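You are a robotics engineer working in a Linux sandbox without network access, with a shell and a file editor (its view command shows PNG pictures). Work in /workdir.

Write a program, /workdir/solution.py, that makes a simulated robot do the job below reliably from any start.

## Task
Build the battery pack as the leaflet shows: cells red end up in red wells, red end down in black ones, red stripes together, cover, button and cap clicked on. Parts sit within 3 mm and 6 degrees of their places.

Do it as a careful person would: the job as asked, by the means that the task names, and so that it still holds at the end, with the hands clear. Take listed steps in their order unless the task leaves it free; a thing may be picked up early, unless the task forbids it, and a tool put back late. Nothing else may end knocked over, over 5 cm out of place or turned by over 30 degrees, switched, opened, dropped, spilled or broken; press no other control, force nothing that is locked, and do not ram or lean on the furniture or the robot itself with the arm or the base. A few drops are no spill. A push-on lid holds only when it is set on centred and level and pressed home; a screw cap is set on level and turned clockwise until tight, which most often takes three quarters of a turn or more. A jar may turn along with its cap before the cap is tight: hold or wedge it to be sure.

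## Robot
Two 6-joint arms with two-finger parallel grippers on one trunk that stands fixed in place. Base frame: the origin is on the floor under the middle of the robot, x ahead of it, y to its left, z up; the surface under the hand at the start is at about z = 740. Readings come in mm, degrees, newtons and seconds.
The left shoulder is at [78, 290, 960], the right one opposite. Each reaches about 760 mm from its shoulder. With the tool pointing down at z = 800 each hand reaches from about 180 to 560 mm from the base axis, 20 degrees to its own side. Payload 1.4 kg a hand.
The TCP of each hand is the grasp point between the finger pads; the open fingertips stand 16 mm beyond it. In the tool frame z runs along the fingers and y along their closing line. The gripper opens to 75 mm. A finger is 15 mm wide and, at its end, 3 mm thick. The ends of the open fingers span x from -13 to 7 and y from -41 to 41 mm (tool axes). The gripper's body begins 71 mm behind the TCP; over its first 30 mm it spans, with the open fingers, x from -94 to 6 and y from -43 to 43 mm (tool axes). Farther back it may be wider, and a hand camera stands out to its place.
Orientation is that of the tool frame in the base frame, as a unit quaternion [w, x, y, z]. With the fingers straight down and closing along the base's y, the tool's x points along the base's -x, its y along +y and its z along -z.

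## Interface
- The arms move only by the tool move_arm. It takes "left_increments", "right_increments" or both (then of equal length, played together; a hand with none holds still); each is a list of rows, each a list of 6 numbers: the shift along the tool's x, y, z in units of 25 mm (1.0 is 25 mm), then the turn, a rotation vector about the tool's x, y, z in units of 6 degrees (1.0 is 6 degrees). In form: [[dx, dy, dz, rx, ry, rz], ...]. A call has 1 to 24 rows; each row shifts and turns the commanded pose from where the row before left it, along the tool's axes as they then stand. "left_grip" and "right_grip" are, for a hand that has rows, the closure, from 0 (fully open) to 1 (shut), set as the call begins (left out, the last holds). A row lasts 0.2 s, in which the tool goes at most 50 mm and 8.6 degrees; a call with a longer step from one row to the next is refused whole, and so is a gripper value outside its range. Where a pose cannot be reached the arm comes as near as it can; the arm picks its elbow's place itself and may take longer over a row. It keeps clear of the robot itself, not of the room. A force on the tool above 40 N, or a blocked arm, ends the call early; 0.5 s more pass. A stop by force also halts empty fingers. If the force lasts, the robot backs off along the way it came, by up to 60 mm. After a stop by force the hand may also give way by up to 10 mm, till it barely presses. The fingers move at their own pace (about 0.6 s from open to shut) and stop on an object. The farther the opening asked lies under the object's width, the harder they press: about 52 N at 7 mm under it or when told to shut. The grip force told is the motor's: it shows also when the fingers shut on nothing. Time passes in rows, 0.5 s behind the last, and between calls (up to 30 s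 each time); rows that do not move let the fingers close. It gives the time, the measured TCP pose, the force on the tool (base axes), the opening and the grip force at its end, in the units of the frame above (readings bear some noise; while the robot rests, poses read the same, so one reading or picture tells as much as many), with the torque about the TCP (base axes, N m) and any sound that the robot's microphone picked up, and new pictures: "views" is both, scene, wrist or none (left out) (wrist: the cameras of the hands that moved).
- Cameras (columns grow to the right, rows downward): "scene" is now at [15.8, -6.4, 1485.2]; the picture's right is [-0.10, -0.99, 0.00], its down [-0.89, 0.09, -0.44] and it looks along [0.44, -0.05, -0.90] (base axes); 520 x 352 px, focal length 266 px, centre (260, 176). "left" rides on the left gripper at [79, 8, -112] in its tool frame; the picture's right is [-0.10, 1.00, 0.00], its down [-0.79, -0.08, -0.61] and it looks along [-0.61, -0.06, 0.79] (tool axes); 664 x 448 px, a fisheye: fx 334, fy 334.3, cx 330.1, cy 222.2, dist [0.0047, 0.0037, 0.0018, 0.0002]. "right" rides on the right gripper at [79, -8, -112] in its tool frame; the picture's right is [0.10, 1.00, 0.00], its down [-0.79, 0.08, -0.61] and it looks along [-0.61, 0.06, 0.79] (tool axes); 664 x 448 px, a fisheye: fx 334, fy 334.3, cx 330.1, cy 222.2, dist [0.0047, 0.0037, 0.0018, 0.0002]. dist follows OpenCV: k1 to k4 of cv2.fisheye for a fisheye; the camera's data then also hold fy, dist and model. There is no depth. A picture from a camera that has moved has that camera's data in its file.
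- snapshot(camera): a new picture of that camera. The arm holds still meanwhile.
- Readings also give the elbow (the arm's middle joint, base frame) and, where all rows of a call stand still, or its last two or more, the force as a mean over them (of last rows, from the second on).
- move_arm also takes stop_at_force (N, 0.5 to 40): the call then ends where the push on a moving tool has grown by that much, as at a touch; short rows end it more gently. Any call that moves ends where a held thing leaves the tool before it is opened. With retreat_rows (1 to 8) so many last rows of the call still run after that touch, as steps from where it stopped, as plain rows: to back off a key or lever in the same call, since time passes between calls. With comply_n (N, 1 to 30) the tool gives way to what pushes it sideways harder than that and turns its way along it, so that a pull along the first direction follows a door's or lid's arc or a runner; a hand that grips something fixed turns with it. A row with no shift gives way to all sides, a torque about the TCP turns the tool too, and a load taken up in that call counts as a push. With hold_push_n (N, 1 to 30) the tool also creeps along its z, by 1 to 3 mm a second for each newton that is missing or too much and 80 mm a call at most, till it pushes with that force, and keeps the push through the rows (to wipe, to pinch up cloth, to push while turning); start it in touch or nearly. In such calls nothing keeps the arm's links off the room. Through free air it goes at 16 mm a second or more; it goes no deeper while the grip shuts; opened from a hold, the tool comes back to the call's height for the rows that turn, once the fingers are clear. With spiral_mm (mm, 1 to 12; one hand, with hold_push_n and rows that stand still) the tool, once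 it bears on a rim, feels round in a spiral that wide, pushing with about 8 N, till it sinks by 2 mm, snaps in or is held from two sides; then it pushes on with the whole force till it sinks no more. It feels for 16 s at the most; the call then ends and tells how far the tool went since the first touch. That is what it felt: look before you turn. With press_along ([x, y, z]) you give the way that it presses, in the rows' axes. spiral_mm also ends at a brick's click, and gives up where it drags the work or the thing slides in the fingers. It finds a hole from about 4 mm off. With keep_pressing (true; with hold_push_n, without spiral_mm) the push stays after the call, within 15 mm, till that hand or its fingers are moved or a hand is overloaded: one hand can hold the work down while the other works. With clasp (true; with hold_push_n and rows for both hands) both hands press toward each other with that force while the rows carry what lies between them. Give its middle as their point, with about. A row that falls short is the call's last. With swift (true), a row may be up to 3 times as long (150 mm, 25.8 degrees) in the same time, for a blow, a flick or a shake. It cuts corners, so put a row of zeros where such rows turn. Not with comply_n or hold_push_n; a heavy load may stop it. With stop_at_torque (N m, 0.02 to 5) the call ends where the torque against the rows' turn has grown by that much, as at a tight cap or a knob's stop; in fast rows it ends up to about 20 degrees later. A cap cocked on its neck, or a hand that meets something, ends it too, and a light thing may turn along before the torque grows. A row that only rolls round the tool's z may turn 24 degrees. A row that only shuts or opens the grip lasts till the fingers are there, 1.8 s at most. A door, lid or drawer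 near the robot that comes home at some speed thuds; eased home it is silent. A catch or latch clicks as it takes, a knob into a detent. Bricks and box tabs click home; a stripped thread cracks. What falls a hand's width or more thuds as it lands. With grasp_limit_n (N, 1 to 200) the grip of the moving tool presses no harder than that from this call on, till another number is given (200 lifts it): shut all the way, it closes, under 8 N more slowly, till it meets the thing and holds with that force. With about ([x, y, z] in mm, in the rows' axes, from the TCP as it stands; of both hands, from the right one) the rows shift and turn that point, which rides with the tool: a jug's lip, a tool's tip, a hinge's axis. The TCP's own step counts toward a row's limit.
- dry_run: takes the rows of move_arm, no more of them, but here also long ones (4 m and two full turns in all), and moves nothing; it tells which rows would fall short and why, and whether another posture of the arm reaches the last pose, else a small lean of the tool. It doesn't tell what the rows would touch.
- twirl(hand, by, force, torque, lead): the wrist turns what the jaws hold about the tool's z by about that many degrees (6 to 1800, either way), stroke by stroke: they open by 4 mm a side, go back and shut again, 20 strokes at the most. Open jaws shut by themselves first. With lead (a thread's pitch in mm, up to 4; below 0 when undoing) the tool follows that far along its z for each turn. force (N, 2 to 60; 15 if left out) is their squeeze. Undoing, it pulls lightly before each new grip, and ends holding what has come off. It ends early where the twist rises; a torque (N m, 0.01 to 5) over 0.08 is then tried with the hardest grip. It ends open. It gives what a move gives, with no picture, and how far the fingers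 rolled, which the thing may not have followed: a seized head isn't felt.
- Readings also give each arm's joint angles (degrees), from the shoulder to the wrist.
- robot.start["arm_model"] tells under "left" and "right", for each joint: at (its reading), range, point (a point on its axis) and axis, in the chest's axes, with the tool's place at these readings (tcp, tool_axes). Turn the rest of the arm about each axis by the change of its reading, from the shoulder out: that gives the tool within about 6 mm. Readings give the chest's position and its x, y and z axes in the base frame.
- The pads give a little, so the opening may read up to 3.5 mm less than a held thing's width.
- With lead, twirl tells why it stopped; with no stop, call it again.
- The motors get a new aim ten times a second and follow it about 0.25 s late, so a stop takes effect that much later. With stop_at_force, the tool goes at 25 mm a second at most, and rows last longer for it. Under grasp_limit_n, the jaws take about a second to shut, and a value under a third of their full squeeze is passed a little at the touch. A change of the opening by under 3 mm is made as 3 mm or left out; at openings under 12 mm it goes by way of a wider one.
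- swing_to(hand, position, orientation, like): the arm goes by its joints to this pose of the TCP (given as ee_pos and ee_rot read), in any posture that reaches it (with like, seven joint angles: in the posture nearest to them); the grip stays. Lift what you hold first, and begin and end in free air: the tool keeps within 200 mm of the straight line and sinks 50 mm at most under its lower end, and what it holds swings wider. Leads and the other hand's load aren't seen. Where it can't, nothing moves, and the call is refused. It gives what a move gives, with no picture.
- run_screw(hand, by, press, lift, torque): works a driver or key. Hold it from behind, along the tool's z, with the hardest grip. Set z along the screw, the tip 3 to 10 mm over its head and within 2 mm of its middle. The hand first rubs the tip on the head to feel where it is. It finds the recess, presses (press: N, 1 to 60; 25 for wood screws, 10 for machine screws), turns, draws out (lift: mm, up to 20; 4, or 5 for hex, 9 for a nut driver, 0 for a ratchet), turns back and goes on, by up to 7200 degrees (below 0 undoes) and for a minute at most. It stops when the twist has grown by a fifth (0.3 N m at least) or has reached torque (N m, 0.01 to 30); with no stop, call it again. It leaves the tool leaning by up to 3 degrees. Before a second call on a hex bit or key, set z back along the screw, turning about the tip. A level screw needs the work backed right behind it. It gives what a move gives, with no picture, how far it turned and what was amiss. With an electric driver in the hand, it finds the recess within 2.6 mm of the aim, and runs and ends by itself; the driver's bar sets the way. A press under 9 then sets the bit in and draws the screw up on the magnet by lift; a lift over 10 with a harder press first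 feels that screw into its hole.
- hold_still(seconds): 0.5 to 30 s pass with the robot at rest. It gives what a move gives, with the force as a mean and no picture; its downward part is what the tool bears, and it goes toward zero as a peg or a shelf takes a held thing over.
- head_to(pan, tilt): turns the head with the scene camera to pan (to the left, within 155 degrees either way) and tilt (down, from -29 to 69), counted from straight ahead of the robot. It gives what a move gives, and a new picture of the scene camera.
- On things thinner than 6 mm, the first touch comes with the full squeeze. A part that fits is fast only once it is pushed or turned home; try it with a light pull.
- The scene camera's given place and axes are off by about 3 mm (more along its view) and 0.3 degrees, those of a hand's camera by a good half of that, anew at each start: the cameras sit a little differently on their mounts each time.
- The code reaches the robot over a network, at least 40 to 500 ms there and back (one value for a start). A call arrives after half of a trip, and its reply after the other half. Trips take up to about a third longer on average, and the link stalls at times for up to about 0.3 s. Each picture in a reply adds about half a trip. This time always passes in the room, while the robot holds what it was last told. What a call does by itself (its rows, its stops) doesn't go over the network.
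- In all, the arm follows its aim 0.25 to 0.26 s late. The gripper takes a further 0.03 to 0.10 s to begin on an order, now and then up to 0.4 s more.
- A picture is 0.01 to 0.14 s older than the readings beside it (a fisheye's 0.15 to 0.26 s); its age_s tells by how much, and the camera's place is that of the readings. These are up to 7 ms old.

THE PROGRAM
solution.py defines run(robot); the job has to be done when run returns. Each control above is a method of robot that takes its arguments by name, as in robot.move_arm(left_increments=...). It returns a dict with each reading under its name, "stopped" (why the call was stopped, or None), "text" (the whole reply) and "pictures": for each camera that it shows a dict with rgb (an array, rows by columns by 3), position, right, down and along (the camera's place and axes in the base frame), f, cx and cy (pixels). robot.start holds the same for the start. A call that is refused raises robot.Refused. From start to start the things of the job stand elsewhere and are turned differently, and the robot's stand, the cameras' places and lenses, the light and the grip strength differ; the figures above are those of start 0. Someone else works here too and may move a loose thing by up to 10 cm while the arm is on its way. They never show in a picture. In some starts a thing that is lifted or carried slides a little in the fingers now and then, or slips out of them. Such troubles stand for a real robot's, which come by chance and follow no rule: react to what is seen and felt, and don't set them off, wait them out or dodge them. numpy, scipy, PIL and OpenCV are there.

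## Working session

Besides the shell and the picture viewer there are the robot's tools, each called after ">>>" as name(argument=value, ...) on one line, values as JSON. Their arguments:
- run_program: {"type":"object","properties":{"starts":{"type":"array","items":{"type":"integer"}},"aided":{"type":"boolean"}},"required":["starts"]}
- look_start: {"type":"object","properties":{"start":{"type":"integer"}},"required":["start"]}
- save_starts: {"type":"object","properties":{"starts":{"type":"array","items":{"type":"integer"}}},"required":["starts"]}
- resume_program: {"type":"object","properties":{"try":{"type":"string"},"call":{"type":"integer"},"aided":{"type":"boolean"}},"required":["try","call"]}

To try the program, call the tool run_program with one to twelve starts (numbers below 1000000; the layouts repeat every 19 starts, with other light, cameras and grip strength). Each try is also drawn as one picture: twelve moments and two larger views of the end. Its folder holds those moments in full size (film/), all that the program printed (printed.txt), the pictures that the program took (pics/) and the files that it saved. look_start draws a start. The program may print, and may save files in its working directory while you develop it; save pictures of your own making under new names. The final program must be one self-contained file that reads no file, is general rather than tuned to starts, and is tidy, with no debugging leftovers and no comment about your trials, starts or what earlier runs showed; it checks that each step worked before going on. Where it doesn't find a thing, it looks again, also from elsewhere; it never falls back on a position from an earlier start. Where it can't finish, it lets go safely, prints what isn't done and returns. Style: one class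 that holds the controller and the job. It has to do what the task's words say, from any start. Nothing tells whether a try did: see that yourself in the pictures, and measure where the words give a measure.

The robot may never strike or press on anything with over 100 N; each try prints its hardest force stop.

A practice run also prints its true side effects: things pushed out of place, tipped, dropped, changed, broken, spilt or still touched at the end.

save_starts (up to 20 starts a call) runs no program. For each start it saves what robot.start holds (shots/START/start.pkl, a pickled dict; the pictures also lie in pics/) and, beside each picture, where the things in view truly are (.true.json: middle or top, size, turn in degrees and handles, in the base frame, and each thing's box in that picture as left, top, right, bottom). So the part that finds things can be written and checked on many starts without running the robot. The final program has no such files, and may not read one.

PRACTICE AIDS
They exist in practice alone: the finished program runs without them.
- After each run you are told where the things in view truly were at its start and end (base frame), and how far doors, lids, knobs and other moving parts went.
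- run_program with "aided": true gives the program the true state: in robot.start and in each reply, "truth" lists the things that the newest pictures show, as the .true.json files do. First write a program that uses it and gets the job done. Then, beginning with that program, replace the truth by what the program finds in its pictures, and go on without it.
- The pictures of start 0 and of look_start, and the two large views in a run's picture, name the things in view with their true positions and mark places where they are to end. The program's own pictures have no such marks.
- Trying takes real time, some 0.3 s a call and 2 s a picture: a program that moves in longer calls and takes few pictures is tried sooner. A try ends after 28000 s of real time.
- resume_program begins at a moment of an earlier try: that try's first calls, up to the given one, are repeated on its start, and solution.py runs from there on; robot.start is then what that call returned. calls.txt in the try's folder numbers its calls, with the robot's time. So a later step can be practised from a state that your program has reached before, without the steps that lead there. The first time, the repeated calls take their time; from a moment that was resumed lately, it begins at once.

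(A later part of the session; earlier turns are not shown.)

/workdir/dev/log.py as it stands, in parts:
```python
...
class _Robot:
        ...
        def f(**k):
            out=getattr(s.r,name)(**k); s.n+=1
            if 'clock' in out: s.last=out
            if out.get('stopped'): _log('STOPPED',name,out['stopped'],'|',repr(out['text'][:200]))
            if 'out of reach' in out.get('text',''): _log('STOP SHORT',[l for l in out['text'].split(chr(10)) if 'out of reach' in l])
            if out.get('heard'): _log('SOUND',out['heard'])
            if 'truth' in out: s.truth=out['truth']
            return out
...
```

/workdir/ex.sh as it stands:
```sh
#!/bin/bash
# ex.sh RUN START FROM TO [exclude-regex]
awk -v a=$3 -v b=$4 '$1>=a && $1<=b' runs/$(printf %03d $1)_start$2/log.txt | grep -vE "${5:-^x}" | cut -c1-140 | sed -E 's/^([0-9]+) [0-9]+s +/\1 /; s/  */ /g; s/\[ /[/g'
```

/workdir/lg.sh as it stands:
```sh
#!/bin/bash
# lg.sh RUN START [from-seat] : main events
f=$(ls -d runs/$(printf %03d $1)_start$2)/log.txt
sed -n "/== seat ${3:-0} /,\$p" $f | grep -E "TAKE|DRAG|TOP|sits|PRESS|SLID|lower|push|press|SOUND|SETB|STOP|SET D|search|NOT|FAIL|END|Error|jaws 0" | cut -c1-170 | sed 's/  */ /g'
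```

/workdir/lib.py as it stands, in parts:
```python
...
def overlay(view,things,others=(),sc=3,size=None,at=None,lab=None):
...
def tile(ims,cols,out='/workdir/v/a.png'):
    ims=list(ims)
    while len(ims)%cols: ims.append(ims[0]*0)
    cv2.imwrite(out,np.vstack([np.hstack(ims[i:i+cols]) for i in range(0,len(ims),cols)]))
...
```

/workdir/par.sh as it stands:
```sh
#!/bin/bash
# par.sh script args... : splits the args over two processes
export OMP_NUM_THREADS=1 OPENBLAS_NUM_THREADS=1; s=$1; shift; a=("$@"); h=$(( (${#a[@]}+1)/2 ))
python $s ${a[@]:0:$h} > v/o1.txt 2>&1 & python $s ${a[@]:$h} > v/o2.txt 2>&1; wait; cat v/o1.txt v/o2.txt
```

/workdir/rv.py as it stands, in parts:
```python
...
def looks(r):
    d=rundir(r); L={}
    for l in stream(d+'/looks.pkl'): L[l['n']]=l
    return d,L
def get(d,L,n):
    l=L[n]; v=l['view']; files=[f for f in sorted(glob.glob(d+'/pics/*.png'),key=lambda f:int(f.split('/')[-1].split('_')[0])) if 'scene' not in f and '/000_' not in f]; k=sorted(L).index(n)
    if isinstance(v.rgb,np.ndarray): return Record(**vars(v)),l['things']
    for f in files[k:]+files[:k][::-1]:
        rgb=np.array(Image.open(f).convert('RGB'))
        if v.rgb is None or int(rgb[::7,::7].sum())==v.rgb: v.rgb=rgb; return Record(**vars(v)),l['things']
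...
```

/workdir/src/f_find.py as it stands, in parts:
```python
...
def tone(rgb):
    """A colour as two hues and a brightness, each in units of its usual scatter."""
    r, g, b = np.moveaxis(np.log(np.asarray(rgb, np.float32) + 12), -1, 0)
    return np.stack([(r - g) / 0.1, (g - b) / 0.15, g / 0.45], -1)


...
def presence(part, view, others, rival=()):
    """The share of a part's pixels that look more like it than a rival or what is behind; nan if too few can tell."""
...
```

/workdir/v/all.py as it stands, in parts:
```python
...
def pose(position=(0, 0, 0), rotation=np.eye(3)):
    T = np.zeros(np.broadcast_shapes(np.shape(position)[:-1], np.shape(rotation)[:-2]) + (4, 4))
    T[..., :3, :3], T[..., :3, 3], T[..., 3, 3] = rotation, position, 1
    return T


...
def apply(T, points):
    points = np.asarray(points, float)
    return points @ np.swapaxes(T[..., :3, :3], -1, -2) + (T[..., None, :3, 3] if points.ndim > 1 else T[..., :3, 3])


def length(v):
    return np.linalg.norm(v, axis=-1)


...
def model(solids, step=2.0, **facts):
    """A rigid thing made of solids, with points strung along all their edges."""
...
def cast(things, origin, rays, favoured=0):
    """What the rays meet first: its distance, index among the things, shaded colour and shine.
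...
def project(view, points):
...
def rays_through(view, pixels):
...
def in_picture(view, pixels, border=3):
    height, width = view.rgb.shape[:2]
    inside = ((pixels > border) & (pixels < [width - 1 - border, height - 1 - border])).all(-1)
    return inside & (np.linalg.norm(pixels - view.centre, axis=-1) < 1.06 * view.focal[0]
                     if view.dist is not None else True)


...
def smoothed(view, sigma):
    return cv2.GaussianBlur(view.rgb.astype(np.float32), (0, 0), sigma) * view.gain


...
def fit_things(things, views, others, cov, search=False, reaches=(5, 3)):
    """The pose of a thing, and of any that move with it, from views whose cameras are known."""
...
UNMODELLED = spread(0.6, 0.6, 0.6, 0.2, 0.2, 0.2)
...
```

```bash
cd /workdir && ./lg.sh 31 128 17 | head -50; ./lg.sh 31 122 17 | head -8; ./lg.sh 31 119 16 | grep -B2 -A1 "cap is not"
```

```text
259 742s TOP [-0. -0. 1.]
259 742s TAKE button right grasp 18 w 16.1 skew 0 seats False cost 13.4 [ 414.1 -149.5 -11.8]
263 752s jaws 0.0 -> 14.9, 53 N
264 755s SET DOWN [218.8 -12.2 -0. ] [0. 0. 1.]
270 770s TOP [-0. 0. 1.]
270 770s TAKE button left grasp 16 w 16.1 skew 0 seats True cost 3.6 [217.2 -10.6 0.5]
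276 786s jaws 0.0 -> 14.9, 53 N
280 798s lower True height 2.2 off [-0.5 0.4]
281 801s push 15 N moved [-0.3 -0.1 0.4 -0. 0.1 0. ] F [ 2 -3 3]
282 804s push 24 N moved [-0.7 -2.1 -0.3 0.1 0.4 -0.3] F [-4 3 2]
283 807s push 30 N moved [-0.6 0.9 -0.1 -0. -0.4 0.1] F [-5 1 -1]
286 812s sits True [-0.4 0.4 0.8 -0.7 -0.1 -0.2] pack [nan nan nan nan nan nan nan nan nan nan nan nan nan nan nan nan nan 97.]
286 812s PRESS ON
289 821s push 15 N moved [-2.4 -0.4 0.2 -0.2 0.3 -0.1] F [2 0 3]
290 824s push 24 N moved [-0.9 -0.6 -0.6 -0. 0.2 0.2] F [-4 1 0]
291 828s push 30 N moved [ 0.4 -0.1 0.1 -0.3 -0.5 -0.2] F [ 5 -2 5]
292 829s SETBACK the button did not click
295 835s TOP [ 0. -1. 0.]
295 835s TAKE button right grasp 5 w 23.9 skew 0 seats False cost 20.1 [ 34.9 0.3 105.7]
301 853s jaws 0.0 -> 22.9, 53 N
302 856s SET DOWN [ 26.8 -156.2 -0. ] [0. 0. 1.]
312 890s TOP [ 0.5 -0.9 0. ]
312 890s TAKE button right grasp 116 w 23.9 skew 0 seats True cost 9.3 [ 19.2 -160.1 8.1]
314 898s refit BUTTON 0.63/113/0.40 [ 0.5 0.2 1. -1.8 -1.2 0.7] NOT SHOWN
314 898s SETBACK the button is not where it was
317 910s search: missing [] cpu 7
320 930s TOP [ 0.5 -0.9 0. ]
320 930s TAKE button right grasp 116 w 23.9 skew 0 seats True cost 15.3 [ 19.3 -160.1 8. ]
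322 938s refit BUTTON 0.67/113/0.32 [ 0.4 0.3 0.9 -1.5 -1. 0.1] NOT SHOWN
322 938s SETBACK the button is not where it was
325 950s search: missing [] cpu 7
328 970s TOP [ 0.5 -0.9 0. ]
328 970s TAKE button left grasp 139 w 15.5 skew 0 seats False cost 19.4 [ 19.6 -160. 8.4]
333 987s jaws 0.0 -> 14.9, 53 N
334 989s SET DOWN [ -9.2 -100.4 8. ] [1. 0. 0.]
341 1008s TOP [-1. -0. -0.]
341 1008s TAKE button left grasp 1 w 23.9 skew 0 seats True cost 8.1 [ -5.8 -99.6 8.3]
345 1017s jaws 0.0 -> 22.9, 53 N
350 1032s lower False height 5.0 off [ 1.8 -0.6]
351 1038s push 4 N moved [ 0.4 2. -3.3 1.8 0.3 -0.3] F [0 0 2]
352 1039s lower True height 2.2 off [0.1 0.3]
353 1043s push 15 N moved [-0.2 1.1 -0.2 0.7 -0.1 0.1] F [-3 0 1]
354 1046s push 24 N moved [-0.6 -1.6 -0.4 0. -0.1 -0.3] F [-2 1 2]
355 1049s push 30 N moved [-0.4 -0. 0.2 0. -0.2 -0.1] F [2 0 2]
358 1054s sits True [ 0.1 -0. 0.7 -0.5 -0. 0. ] pack [nan nan nan nan nan nan nan nan nan nan nan nan nan nan nan nan 85. 96.]
358 1054s PRESS ON
361 1065s SOUND snap
361 1065s push 15 N moved [-0.3 0.6 -0.8 -0.3 -0. -0.1] F [ 3 -2 3]
362 1067s TAKE cap left grasp 11 w 34 skew 0 seats True cost 2.5 [ 266.9 -141.8 -0.3]
367 1078s jaws 0.0 -> 32.9, 53 N
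250 696s refit BUTTON 0.29/140/0.74 [-0.4 -4.2 0.7 -0.3 0.2 -1. ] NOT SHOWN
251 702s refit BUTTON 0.13/151/0.53 [ 3.7 -3.1 -0.2 -0.1 -0.4 1.5] NOT SHOWN
251 702s TOP [-0. 0. 1.]
251 702s TAKE button right grasp 18 w 16.1 skew 0 seats True cost 2.9 [353.1 108.4 0.3]
252 705s refit BUTTON 0.06/133/0.41 [-0.2 -1.6 -0.1 0.2 0. -0.9] NOT SHOWN
252 705s SETBACK the button is not where it was
254 712s search: missing [] cpu 8
255 723s TOP [-0. 0. 1.]
220 649s TAKE cover right grasp 96 w 34.5 skew 0 seats False cost 14.1 [225.4 66.6 28.7]
222 660s SETBACK the cap is not where it was
224 668s search: missing [] cpu 6
224 668s TAKE cover right grasp 96 w 34.5 skew 0 seats False cost 14.1 [225.8 67. 28.7]
225 681s SETBACK the cap is not where it was
227 689s search: missing [] cpu 6
227 689s TAKE cover right grasp 96 w 34.5 skew 0 seats False cost 14.1 [226.2 67.1 28.9]
228 701s SETBACK the cap is not where it was
245 761s search: missing [] cpu 7
245 761s TAKE cover right grasp 96 w 34.5 skew 0 seats False cost 14.1 [226.5 67.4 28.7]
247 777s SETBACK the cap is not where it was
249 785s search: missing [] cpu 6
249 785s TAKE cover right grasp 96 w 34.5 skew 0 seats False cost 14.1 [226.1 67.4 28.7]
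250 797s SETBACK the cap is not where it was
252 805s search: missing [] cpu 6
252 805s TAKE cover right grasp 96 w 34.5 skew 0 seats False cost 14.1 [225.9 67.4 28.9]
253 817s SETBACK the cap is not where it was
255 825s search: missing [] cpu 6
255 825s TAKE cover right grasp 96 w 34.5 skew 0 seats False cost 14.1 [225.9 67.4 28.7]
256 838s SETBACK the cap is not where it was
272 891s search: missing [] cpu 13
272 891s TAKE cover right grasp 96 w 34.5 skew 0 seats False cost 14.1 [226.4 67.4 28.9]
273 911s SETBACK the cap is not where it was
275 919s search: missing [] cpu 6
275 919s TAKE cover right grasp 96 w 34.5 skew 0 seats False cost 14.1 [226.2 67.6 28.8]
276 931s SETBACK the cap is not where it was
278 939s search: missing [] cpu 6
```

```bash
cd /workdir && cat > t18.py <<'EOF'
from rv import *
ims=[]
for a in sys.argv[1:]:
    r,n,name=a.split(':'); d,L=looks(r); v,things=get(d,L,int(n)); t=[t for t in things if getattr(t.model,'name','').startswith(name)][0]
    o=[u for u in things if u is not t]; f=fit_things([t],[v],o,UNMODELLED)
    print(a,'presence %.2f support %.2f/%d'%(presence(t,v,o),f.support,f.count),'dist %.0f'%length(v.pose[:3,3]-t.pose[:3,3]),'gain',v.gain.round(2).tolist())
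    corners=project(v,apply(t.pose,t.model.corners)); ticks=np.linspace(corners.min(0),corners.max(0),30).T; px=np.stack(np.meshgrid(*ticks),-1).reshape(-1,2); px=px[in_picture(v,px)]
    hit=cast([t,*o,*v.blockers],v.pose[:3,3],rays_through(v,px)); beh=cast([*o,*v.blockers],v.pose[:3,3],rays_through(v,px)); seen=smoothed(v,.6)[tuple(px.round().astype(int).T[::-1])]
    for c in np.unique(hit.colour[hit.thing==0].round(),axis=0):
        k=(hit.thing==0)&(hit.colour.round()==c).all(1)
        if k.sum()>30: print('    ',k.sum(),'model',c,tone(c),'seen',np.median(seen[k],0),tone(np.median(seen[k],0)),'behind',tone(np.median(beh.colour[k],0)))
    ims+=[overlay(v,[t],o,sc=3,size=(330,300),lab=a)]
tile(ims,min(5,len(ims)))
EOF
python t18.py 31_119:222:cap 31_119:322:button 31_119:443:button 31_128:314:button 31_128:322:button
```

```text
31_119:222:cap presence 0.02 support 0.54/146 dist 221 gain [0.8700000047683716, 0.9100000262260437, 0.8899999856948853]
     32 model [125.  95.  20.] [ 2.5  8.  10.4] seen [141.3 115.3  66.6] [ 1.9  3.2 10.8] behind [ 0.9  1.6 11.9]
     645 model [215. 175.  45.] [ 1.9  7.9 11.6] seen [217.3 213.3 123.7] [ 0.2  3.4 12. ] behind [ 0.9  1.6 11.9]
31_119:322:button presence 0.21 support 0.62/132 dist 178 gain [0.8399999737739563, 0.8100000023841858, 0.800000011920929]
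     419 model [137.  69.  22.] [6.1 5.8 9.8] seen [31.7 10.   1.4] [6.9 3.3 6.9] behind [ 2.1  1.8 10.3]
     280 model [238. 128.  50.] [ 5.8  5.4 11. ] seen [62.5 29.3 11.3] [5.9 3.8 8.3] behind [-4.4  0.5  9.6]
31_119:443:button presence 0.43 support 0.76/97 dist 171 gain [0.9599999785423279, 0.9900000095367432, 0.9700000286102295]
     228 model [138.  69.  23.] [6.2 5.6 9.8] seen [38.6 15.4  2.9] [6.1 4.1 7.4] behind [-0.5 -0.5 10.2]
     340 model [238. 128.  50.] [ 5.8  5.4 11. ] seen [69.4 38.9 23.4] [4.7 2.4 8.7] behind [-0.5 -0.5 10.2]
31_128:314:button presence 0.40 support 0.63/113 dist 199 gain [1.0499999523162842, 1.0800000429153442, 1.0700000524520874]
     59 model [143.  72.  24.] [6.1 5.6 9.8] seen [152.9 102.8  61.1] [ 3.6  3.  10.5] behind [ 0.9  1.6 11.9]
     38 model [221. 118.  45.] [ 5.8  5.5 10.8] seen [211.3 137.7  75.6] [ 4.   3.6 11.1] behind [ 0.9  1.6 11.9]
     47 model [236. 127.  49.] [ 5.8  5.5 11. ] seen [230.1 152.9  84.6] [ 3.8  3.6 11.3] behind [ 0.9  1.6 11.9]
     551 model [238. 128.  50.] [ 5.8  5.4 11. ] seen [234.6 176.2 122.4] [ 2.7  2.2 11.6] behind [ 0.9  1.6 11.9]
31_128:322:button presence 0.32 support 0.68/113 dist 201 gain [0.9700000286102295, 1.0099999904632568, 0.9900000095367432]
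     54 model [143.  72.  24.] [6.1 5.6 9.8] seen [148.  106.7  69.1] [ 3.   2.5 10.6] behind [ 0.9  1.6 11.9]
     38 model [221. 118.  45.] [ 5.8  5.5 10.8] seen [212.6 142.   74.5] [ 3.8  3.8 11.2] behind [ 0.9  1.6 11.9]
     48 model [236. 127.  49.] [ 5.8  5.5 11. ] seen [228.9 156.4  88. ] [ 3.6  3.5 11.4] behind [ 0.9  1.6 11.9]
     550 model [238. 128.  50.] [ 5.8  5.4 11. ] seen [233.6 177.8 123.3] [ 2.6  2.3 11.7] behind [ 0.9  1.6 11.9]
```

View /workdir/v/a.png

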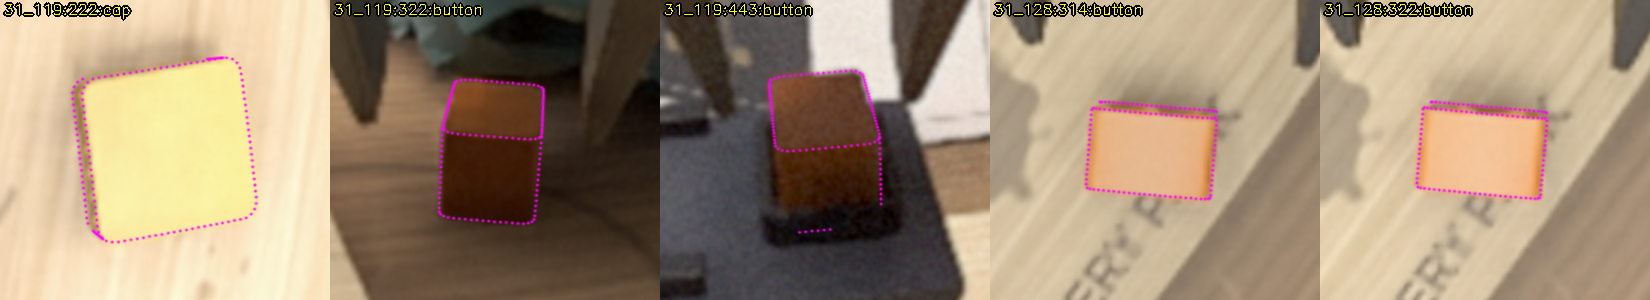

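```bash
cd /workdir && for d in runs/026_* runs/027_* runs/029_* runs/031_*; do grep -H "NOT SHOWN" $d/log.txt; done | sed -E 's/runs\/0//; s/_start/_/; s/\/log.txt:/ /; s/ [0-9]+s +refit//; s/NOT SHOWN//; s/  */ /g' | awk '{split($4,a,"/"); if(a[1]>0.42) print}' | cut -c1-90
```

```text
26_58 215 CARRIER 0.60/607/0.54 [-0.4 -0. -0.2 -0. 0. -0.2] 
26_60 206 CARRIER 0.49/367/0.69 [ 0. -0.3 -0.1 0. 0. 0.1] 
26_60 217 CARRIER 0.48/155/nan [ 0.1 -0.1 0. 0. -0. 0.3] 
26_62 26 TRAY 0.69/79/0.42 [ 0.1 -0.1 0.1 0. -0. 0.2] 
26_62 170 CRADLE 0.67/232/0.45 [ 1.8 0.2 -0.1 -0. 0. -0. ] 
26_62 175 CRADLE 0.56/245/0.49 [ 2.3 -0.3 -0. -0. 0. 0.6] 
26_62 241 CARRIER 0.47/140/0.75 [-0.1 0.6 -0.2 -0.2 -0. 0.1] 
26_65 287 BUTTON 0.57/114/0.20 [-0. -0.5 0.8 2. 0.2 -0.3] 
26_66 30 TRAY 0.67/96/0.16 [-0.3 0.2 0.4 0.1 0.1 -0.3] 
26_66 209 CARRIER 0.56/168/0.44 [-0.1 0.6 -0. -0. -0. 0.1] 
26_66 216 CARRIER 0.47/266/0.75 [-0. 0.6 -0.1 -0. 0. -0.1] 
26_70 30 TRAY 0.66/73/0.17 [ 0. -0.2 0.5 -0.1 0.1 0.1] 
26_72 250 TRAY 0.91/4/nan [ 0.2 -0. -0. -0. 0. -0.1] 
26_75 26 TRAY 0.71/77/0.37 [ 0.1 -0.1 -0. -0. 0. 0.1] 
27_76 246 CARRIER 0.48/328/0.79 [ 0.1 -0.2 -0.1 0. -0. 0.1] 
27_77 151 CRADLE 0.49/559/0.58 [-0.3 -0. 0.1 -0. -0.2 -0. ] 
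27_77 160 TRAY 0.71/80/0.41 [0.1 0.1 0.1 0. 0. 0.1] 
27_78 28 TRAY 0.69/80/0.39 [ 0.2 -0.1 0. 0. -0. 0.2] 
27_78 189 CARRIER 0.76/16/nan [ 0.1 0.7 -0.1 -0.3 0.1 1.6] 
27_83 26 TRAY 0.66/80/0.35 [ 0. -0.1 0.1 0. 0. 0.1] 
27_83 209 CRADLE 0.47/194/0.56 [ 0. 0.2 -0. -0. 0. -0. ] 
27_83 286 CARRIER 0.49/326/0.43 [-0.1 -0.5 -0. -0. -0. -0.1] 
27_83 287 CARRIER 0.48/397/0.51 [-0. -1.1 -0.1 -0. -0. 0.1] 
27_83 291 CARRIER 0.47/423/0.58 [-0.1 -0.8 -0.1 -0. -0. -0.2] 
27_84 285 CARRIER 0.49/318/0.78 [-0.1 -0.3 -0. -0. -0. -1. ] 
27_84 335 TRAY 0.51/7/nan [-0.7 0. 0. -0. -0. -0.2] 
27_88 33 TRAY 0.45/158/nan [ 0.9 -0.3 -0.1 0. 0. -1.1] 
27_88 257 CARRIER 0.48/352/0.80 [-0.2 -0.1 -0. 0. 0. -0.1] 
27_93 336 TRAY 0.46/6/nan [ 0.4 -0. -0. 0. 0. 0.2] 
29_102 27 TRAY 0.65/71/0.38 [ 0.1 -0.2 -0.1 -0. 0. 0.1] 
29_104 29 TRAY 0.61/86/0.13 [ 0.3 0.1 0.2 0.1 -0. 0.3] 
29_104 30 TRAY 0.49/82/0.06 [-0.8 2.8 -0.6 -0.1 0.1 0.2] 
29_104 188 CARRIER 0.65/174/0.49 [-0.1 -0.6 -0. -0. 0. 0.1] 
29_107 27 TRAY 0.64/80/0.28 [ 0.3 -0. -0.1 -0. -0. 0.1] 
29_107 220 CARRIER 0.50/100/nan [-0.1 -0.3 0.1 0. 0. -0.1] 
29_109 26 TRAY 0.70/120/0.15 [ 0.2 -0. 0.1 -0. 0. -0.1] 
29_96 323 CARRIER 0.44/432/0.80 [-0. -0.1 -0.1 -0. -0. -0.1] 
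29_96 366 CARRIER 0.44/319/0.76 [-0.4 0.1 0.1 -0. 0. -0.1] 
29_96 367 CARRIER 0.44/289/0.75 [-0.3 0.1 0. -0. 0. 0.2] 
29_96 371 CARRIER 0.45/287/0.77 [-0.1 0.2 0.1 -0. 0. 0.3] 
29_96 375 CARRIER 0.46/281/0.80 [-0.2 0.2 0.1 -0. 0. 0.3] 
29_96 379 CARRIER 0.45/284/0.78 [-0.1 0.2 0.1 -0. -0. 0.3] 
29_96 383 CARRIER 0.45/280/0.78 [ 0.4 0.1 0.1 -0. 0. 0.4] 
29_96 391 CARRIER 0.44/287/0.79 [ 0.2 0.3 0.3 -0. 0. 0.2] 
29_96 409 CARRIER 0.49/341/0.76 [-0. 0.4 0.1 -0. -0. 0.3] 
29_96 418 CARRIER 0.46/352/0.77 [-0.1 0.3 -0. 0. -0. -0.2] 
29_96 422 CARRIER 0.47/341/0.80 [ 0.2 0.2 -0. -0. 0. 0.1] 
29_96 430 CARRIER 0.46/341/0.79 [-0.1 0.3 -0.2 -0. 0. -0.1] 
29_96 434 CARRIER 0.47/341/0.80 [-0.1 0.5 -0.1 -0. -0. 0. ] 
29_96 540 CARRIER 0.44/281/0.73 [ 0.3 0.1 0.1 -0. 0. -0.1] 
29_96 541 CARRIER 0.47/291/0.79 [ 0.3 -0. 0.1 -0. -0. -0.2] 
29_96 549 CARRIER 0.44/294/0.79 [-0. 0.3 0.1 -0. 0. -0.4] 
29_96 557 CARRIER 0.46/284/0.79 [ 0.2 0.2 0.1 -0. 0. -0.6] 
29_96 561 CARRIER 0.47/307/0.79 [-0. 0.3 -0.1 -0. -0. -0.4] 
29_96 583 CARRIER 0.46/298/0.74 [-0.2 0.3 0. 0. -0. 0.3] 
29_96 604 CARRIER 0.47/316/0.76 [-0.1 -2.8 0. -0. -0. 0.1] 
29_99 225 TRAY 0.48/38/nan [-0. 0.1 -0. 0. -0. 0.2] 
31_114 26 TRAY 0.63/81/0.27 [ 0.1 -0. 0.1 0. 0. 0.1] 
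31_114 27 TRAY 0.67/77/0.39 [ 0.2 -0.1 -0. -0. -0. 0.2] 
31_117 26 TRAY 0.70/74/0.39 [ 0. -0.1 -0.1 -0. -0. 0.1] 
31_119 27 TRAY 0.67/74/0.44 [ 0.1 -0. 0.1 0. -0. 0.1] 
31_119 158 CRADLE 0.59/219/0.46 [ 1.4 -0. -0. -0. 0. 0.1] 
31_119 164 CRADLE 0.49/221/0.51 [ 0.5 -0.3 0. -0. 0. 0.5] 
31_119 322 BUTTON 0.62/132/0.21 [0.1 0.1 0. 0.1 0.1 0.6] 
31_119 443 BUTTON 0.71/103/0.43 [ 0.3 0.2 -0.2 0.1 0.1 0.2] 
31_120 230 CARRIER 0.48/136/0.75 [ 0.4 0.7 -0.2 -0.2 0. 0.2] 
31_120 255 TRAY 0.59/51/0.53 [ 0.4 3.5 -0.4 -0.1 0. -0.2] 
31_127 25 TRAY 0.68/66/0.11 [-0. -0.1 0.5 -0.1 0. 0.1] 
31_128 216 CARRIER 0.45/171/0.77 [ 0.2 0.1 -0.1 -0. -0. -0.3] 
31_128 314 BUTTON 0.63/113/0.40 [ 0.5 0.2 1. -1.8 -1.2 0.7] 
31_128 322 BUTTON 0.67/113/0.32 [ 0.4 0.3 0.9 -1.5 -1. 0.1] 
31_129 238 TRAY 0.94/4/nan [-0.3 0. 0. 0. -0. 0.1] 
```

```bash
cd /workdir && ./ex.sh 31 128 276 302 "^x" | head -60; SC=3 W=400 H=360 C=5 Z=30 python rv.py 31_128 270r 276r 280r 286r 295r 350r 352r 358r 2>&1 | tail -2
```

```text
276 jaws 0.0 -> 14.9, 53 N
277 glide miss [-0.6 0.3 -3.4] F [-1 0 -1]
277 look l 0.92/144 jump [-0.4 0.4 -0.8] held 0.73 [-2.8 -0.1 -2.1 -0. 0. -0.1]
277 INSERT 17
278 look l 0.77/299 jump [-0.1 -0.3 0.5] held 0.72 [-2.5 -0.2 -2.6 -0.1 -0. 0. ]
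278 refit COVER 0.82/710/0.97 [0.1 0.1 -0. 0. -0. 0.7] 
279 glide miss [-3.1 -0.1 -2.8] F [0 0 0]
279 look l 0.79/310 jump [-0.3 -0.1 0.2] held 0.67 [-2.5 -0.2 -2.6 -0.2 -0.1 0.1]
279 refit COVER 0.81/677/0.98 [-0.1 -0. 0. 0. -0. 0.2] 
280 glide miss [0.2 0.5 5.1] F [0 0 4]
280 look l 0.81/289 jump [-0.2 0.2 0.1] held 0.69 [-2.8 -0.3 -2.4 -0.2 0.1 0. ]
280 lower True height 2.2 off [-0.5 0.4]
281 push 15 N moved [-0.3 -0.1 0.4 -0. 0.1 0. ] F [2 -3 3]
282 push 24 N moved [-0.7 -2.1 -0.3 0.1 0.4 -0.3] F [-4 3 2]
283 push 30 N moved [-0.6 0.9 -0.1 -0. -0.4 0.1] F [-5 1 -1]
285 jaws 24.1 -> 23.9, 0 N
286 glide miss [-1.5 0.7 -1.2] F [1 -1 0]
286 look l 0.83/320 jump [0.9 1.8 -0.3] 
286 refit COVER 0.86/701/0.97 [-0.2 -0. 0.1 0. -0. 0. ] 
286 refit BUTTON 0.85/110/0.97 [-0.6 0.3 0.8 -0.7 -0.1 -0.2] 
286 sits True [-0.4 0.4 0.8 -0.7 -0.1 -0.2] pack [nan nan nan nan nan nan nan nan nan nan nan nan nan nan nan nan nan 97.]
286 PRESS ON
287 look l 0.76/322 jump [-0.3 -0.3 0.1] 
288 glide miss [-4.1 -1. 2.7] F [0 0 5]
289 push 15 N moved [-2.4 -0.4 0.2 -0.2 0.3 -0.1] F [2 0 3]
290 push 24 N moved [-0.9 -0.6 -0.6 -0. 0.2 0.2] F [-4 1 0]
291 push 30 N moved [0.4 -0.1 0.1 -0.3 -0.5 -0.2] F [5 -2 5]
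292 glide miss [-2.8 1.1 -2.8] F [-1 0 -2]
292 SETBACK the button did not click
295 look l 0.77/500 jump [-1. -1.3 0.5] 
295 refit BUTTON 0.85/134/0.99 [0.6 -0. 0. -0. 0.7 1.3] 
295 ribs 3.8
295 ribs 1.0
295 TOP [0. -1. 0.]
295 TAKE button right grasp 5 w 23.9 skew 0 seats False cost 20.1 [34.9 0.3 105.7]
297 look r 0.82/172 jump [1.6 -0.6 -0.8] 
297 refit BUTTON 0.75/48/0.95 [0. 3. 0.1 -0.1 0.4 -0.6] 
298 glide miss [0.4 -1. 1.3] F [2 -1 1]
298 look r 0.80/180 jump [0.1 -0. -0.3] 
298 refit BUTTON 0.83/46/0.90 [0.3 0.3 -0.3 0. -0.2 -0.6] 
299 glide miss [1.1 1.3 3.2] F [-3 -1 1]
300 glide miss [1.1 0.8 3.1] F [0 -1 2]
301 jaws 0.0 -> 22.9, 53 N
302 glide miss [0.7 0.4 -1.2] F [0 0 0]
302 look r 0.82/176 jump [-0.5 -0.1 -0.3] held 0.65 [4.2 0. -0.5 -0.2 2.1 -0. ]
302 SET DOWN [26.8 -156.2 -0. ] [0. 0. 1.]
      ~^^^
KeyError: 276
```

```bash
cd /workdir && for d in runs/026_* runs/027_* runs/029_* runs/031_*; do echo -n "${d#runs/0}: "; sed -n '/== seat 17/,/== seat 18/p' $d/log.txt | grep -E "TAKE.*True|lower True|PRESS ON|SOUND|push (15|24|30)|not click" | sed -E 's/^([0-9]+) [0-9]+s +//; s/SETBACK the button//; s/  */ /g; s/TAKE button (.)[a-z]* grasp ([0-9]+) w ([0-9.]+).*/\1\2 w\3/; s/lower True height //; s/push ([0-9]+) N.*/p\1/; s/SOUND //' | tr '\n' ';' | cut -c1-260; echo; done | grep -v '^$'; SC=3 W=400 H=360 C=5 Z=30 python rv.py 31_128 270r 277r 280r 286r 295r 350r 352r 358r 2>&1 | tail -2
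```

```text
26_start58: r18 w16.1;0.1 off [-0.7 0.6];snap;p15;
26_start59: r14 w16.1;0.4 off [-0.8 2.5];snap;p15;
26_start60: r72 w16.1;0.4 off [0. 1.7];p15;p24;p30;PRESS ON;snap;p15;
26_start62: r35 w16.1;-0.0 off [-0.5 -0.5];p15;p24;p30;PRESS ON;p15;p24;p30; did not click;r39 w16.1;1.6 off [0. 0.8];p15;p24;p30;PRESS ON;snap;p15;
26_start63: l16 w16.1;1.9 off [ 0.1 -0.7];snap;p15;
26_start65: r87 w23.9;r18 w16.1;0.4 off [-1.1 0.5];p15;p24;p30;PRESS ON;snap;p15;
26_start66: r16 w16.1;1.0 off [-0.5 0.7];p15;p24;p30;PRESS ON;snap;p15;
26_start68: r4 w23.9;0.7 off [-0.4 0.1];snap;p15;
26_start70: r23 w16.1;-0.2 off [-0.6 1. ];snap;p15;
26_start71: 
26_start72: r25 w16.1;2.6 off [-1.1 2.1];snap;p15;
26_start75: r2 w23.9;1.3 off [-0.1 0.5];snap;p15;
27_start76: r6 w23.9;1.7 off [-0.1 -0. ];snap;p15;
27_start77: r18 w16.1;0.8 off [ 0. -0.1];snap;p15;
27_start78: r27 w16.1;1.0 off [-0.3 1.3];p15;p24;p30;PRESS ON;p15;snap;p24;
27_start80: r10 w23.9;thud;r3 w23.9;0.2 off [-0.5 0.2];snap;p15;
27_start82: 
27_start83: r18 w16.1;thud;r18 w16.1;0.3 off [-0.3 0.4];snap;p15;
27_start84: r18 w16.1;2.6 off [-1.2 0.6];snap;p15;
27_start86: 
27_start88: r9 w23.9;1.2 off [ 0. -0.];snap;p15;
27_start90: l16 w16.1;0.1 off [-0.3 1.6];snap;p15;
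27_start92: l18 w16.1;0.1 off [0.1 0.3];snap;p15;
27_start93: r18 w16.1;0.5 off [-0.8 0.4];snap;p15;
29_start102: r23 w16.1;-0.5 off [-1.2 1.2];snap;p15;
29_start104: r16 w16.1;1.1 off [-0.3 1. ];snap;p15;
29_start105: l18 w16.1;2.7 off [0.7 0.7];p15;p24;p30;PRESS ON;snap;p15;
29_start107: r9 w23.9;1.4 off [0.7 0.1];snap;p15;pop;
29_start109: l25 w16.1;-0.2 off [-0.4 1.4];snap;p15;
29_start111: l18 w16.1;2.2 off [0.2 0.1];p15;p24;p30;PRESS ON;snap;p15;
29_start112: r18 w16.1;-0.1 off [-0.7 0.6];snap;p15;
29_start113: r2 w23.9;1.5 off [0.3 0.6];snap;p15;
29_start95: r6 w23.9;1.1 off [-0.7 -0.1];p15;p24;p30;PRESS ON;snap;p15;
29_start96: 
29_start97: r14 w16.1;0.5 off [-0.5 1.6];snap;p15;
29_start99: r10 w23.9;0.6 off [-0.1 -0.1];snap;p15;
31_start114: r6 w23.9;0.9 off [-0.4 -0.1];p15;p24;p30;PRESS ON;snap;p15;
31_start115: r23 w16.1;0.5 off [-0.5 -0. ];snap;p15;
31_start117: r72 w16.1;0.8 off [-0.2 0.2];snap;p15;
31_start119: r35 w16.1;r74 w16.1;1.4 off [-0.4 0.1];p15;p24;p30;PRESS ON;p15;p24;p30; did not click;l16 w16.1;-0.5 off [-0.5 -0.8];p15;p24;p30;PRESS ON;p15;p24;p30; did not click;l16 w16.1;r25 w16.1;-0.2 off [ 0.1 -0.1];p15;p24;p30;PRESS ON;p15;p24;p30; did not click;r0 w2
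31_start120: l16 w16.1;0.1 off [-0.2 0.6];snap;p15;
31_start122: r18 w16.1;r18 w16.1;0.5 off [-0.6 1. ];snap;p15;
31_start124: 
31_start125: r4 w23.9;1.1 off [ 0.2 -0.3];snap;p15;
31_start127: r23 w16.1;0.2 off [-0.8 0.4];snap;p15;
31_start128: l16 w16.1;2.2 off [-0.5 0.4];p15;p24;p30;PRESS ON;p15;p24;p30; did not click;r116 w23.9;r116 w23.9;l1 w23.9;2.2 off [0.1 0.3];p15;p24;p30;PRESS ON;snap;p15;
31_start129: r25 w16.1;0.4 off [-0.4 0.5];p15;p24;p30;PRESS ON;snap;p15;
31_start131: r18 w16.1;0.3 off [-0.4 -0.1];snap;p15;
```

View /workdir/v/a.png

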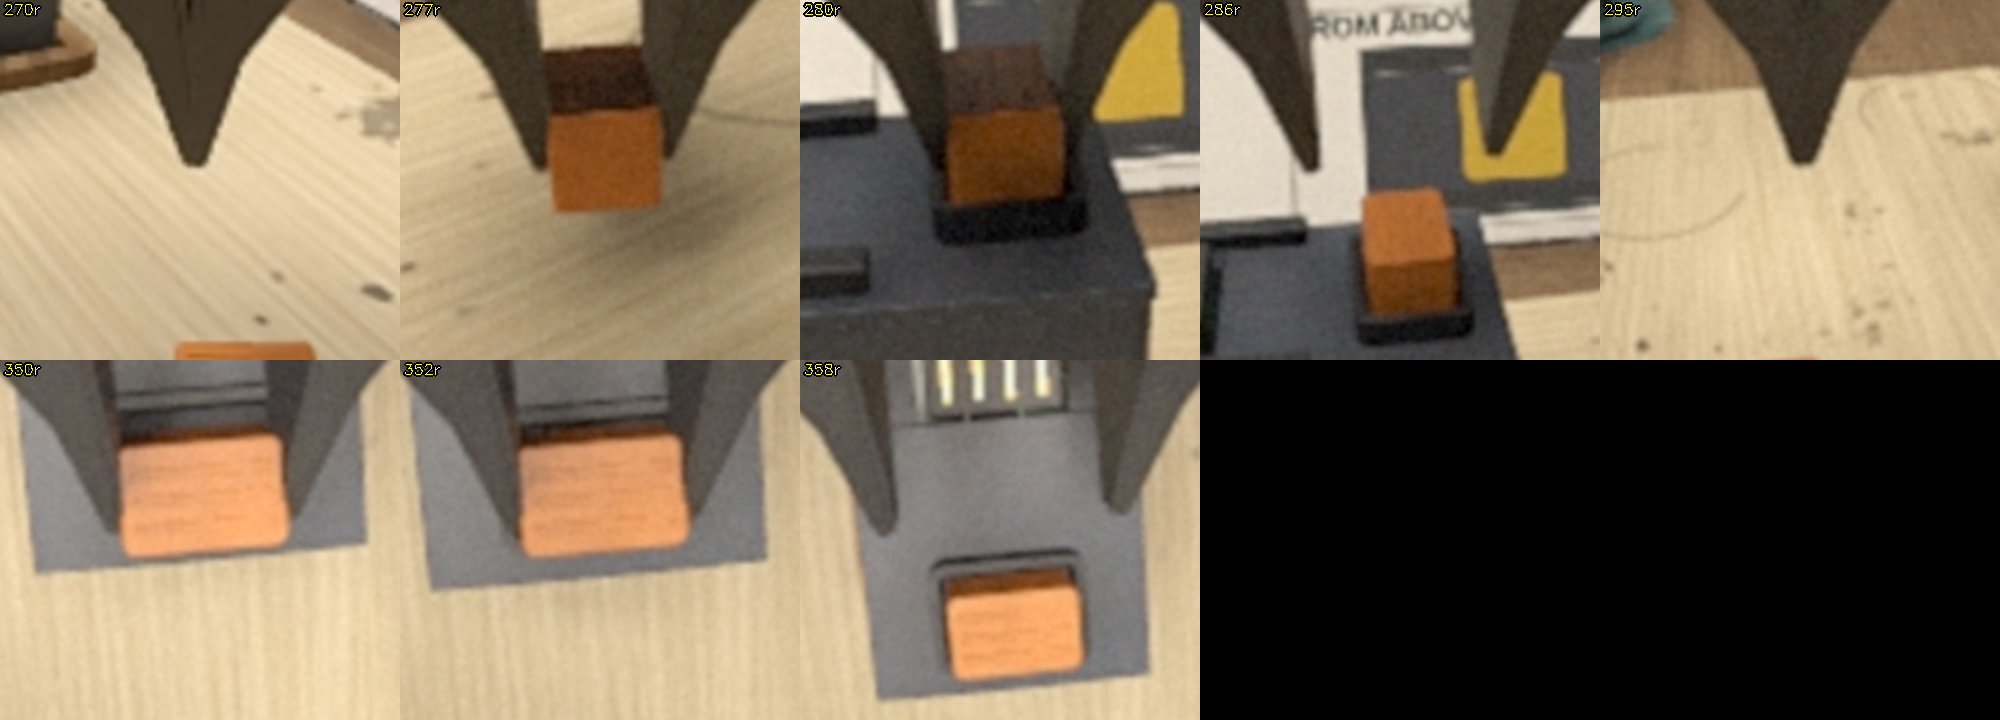

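```bash
cd /workdir && cat > t19.py <<'EOF'
from rv import *
import re
for r in sys.argv[1:]:
    d,L=looks(r); log=open(d+'/log.txt').read().split('\n'); ns=[]
    for i,l in enumerate(log):
        if ' TAKE ' in l:
            ns+=[int(m.split()[0]) for m in log[i+1:i+7] if ' look ' in m and 'held' not in m][:2]
    order=sorted(L); out=[]
    for n in sorted(set(ns)):
        if n not in L: continue
        v,things=get(d,L,n)
        for t in things[7:]:
            if length(v.pose[:3,3]-t.pose[:3,3])<330 and length((t.pose[:3,3]-things[0].pose[:3,3])[:2])>70:
                o=[u for u in things if u is not t]; p=presence(t,v,o)
                if p<0.45:
                    f=fit_things([t],[v],o,UNMODELLED)
                    later=[m for m in order if m>n+6][:1]
                    same=later and any(u.model is t.model and length(u.pose[:3,3]-t.pose[:3,3])<5 for u in L[later[0]]['things'])
                    out.append('%d %s p%.2f s%.2f/%d %s'%(n,t.model.name[:6],p,f.support,f.count,'stay' if same else 'GONE'))
    print(r,'; '.join(out),flush=True)
EOF
./par.sh t19.py 31_114 31_115 31_117 31_119 31_120 31_122 31_125 31_127 31_128 31_129 31_131 29_95 29_97 29_99 29_102 29_104 29_105 29_107 29_109 29_111 29_112 29_113 | cut -c1-900
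```

```text
31_114 73 cell p0.06 s0.86/42 stay
31_115 178 contac p0.07 s0.08/669 GONE
31_117 
31_119 46 cell p0.34 s0.80/15 stay; 222 cap p0.02 s0.54/146 GONE; 225 cap p0.02 s0.54/146 GONE; 228 cap p0.04 s0.54/147 GONE; 247 cap p0.03 s0.53/147 GONE; 250 cap p0.02 s0.55/141 GONE; 253 cap p0.02 s0.54/147 GONE; 256 cap p0.03 s0.53/147 GONE; 273 cap p0.03 s0.54/147 stay; 276 cap p0.03 s0.53/147 stay; 279 cap p0.03 s0.56/147 stay; 280 cap p0.20 s0.57/146 stay; 322 button p0.21 s0.62/132 GONE; 489 button p0.43 s0.81/138 GONE
31_120 236 cover p0.22 s0.12/828 GONE
31_122 252 button p0.41 s0.06/122 GONE
31_125 
31_127 110 cell p0.14 s0.93/30 stay
31_128 314 button p0.40 s0.63/113 stay; 322 button p0.32 s0.68/113 stay
31_129 
31_131 
29_95 
29_97 
29_99 
29_102 
29_104 
29_105 156 cover p0.31 s0.21/641 GONE
29_107 
29_109 
29_111 
29_112 
29_113 206 cap p0.40 s0.63/169 stay; 262 cap p0.20 s0.64/169 stay; 263 cap p0.27 s0.64/168 stay
```

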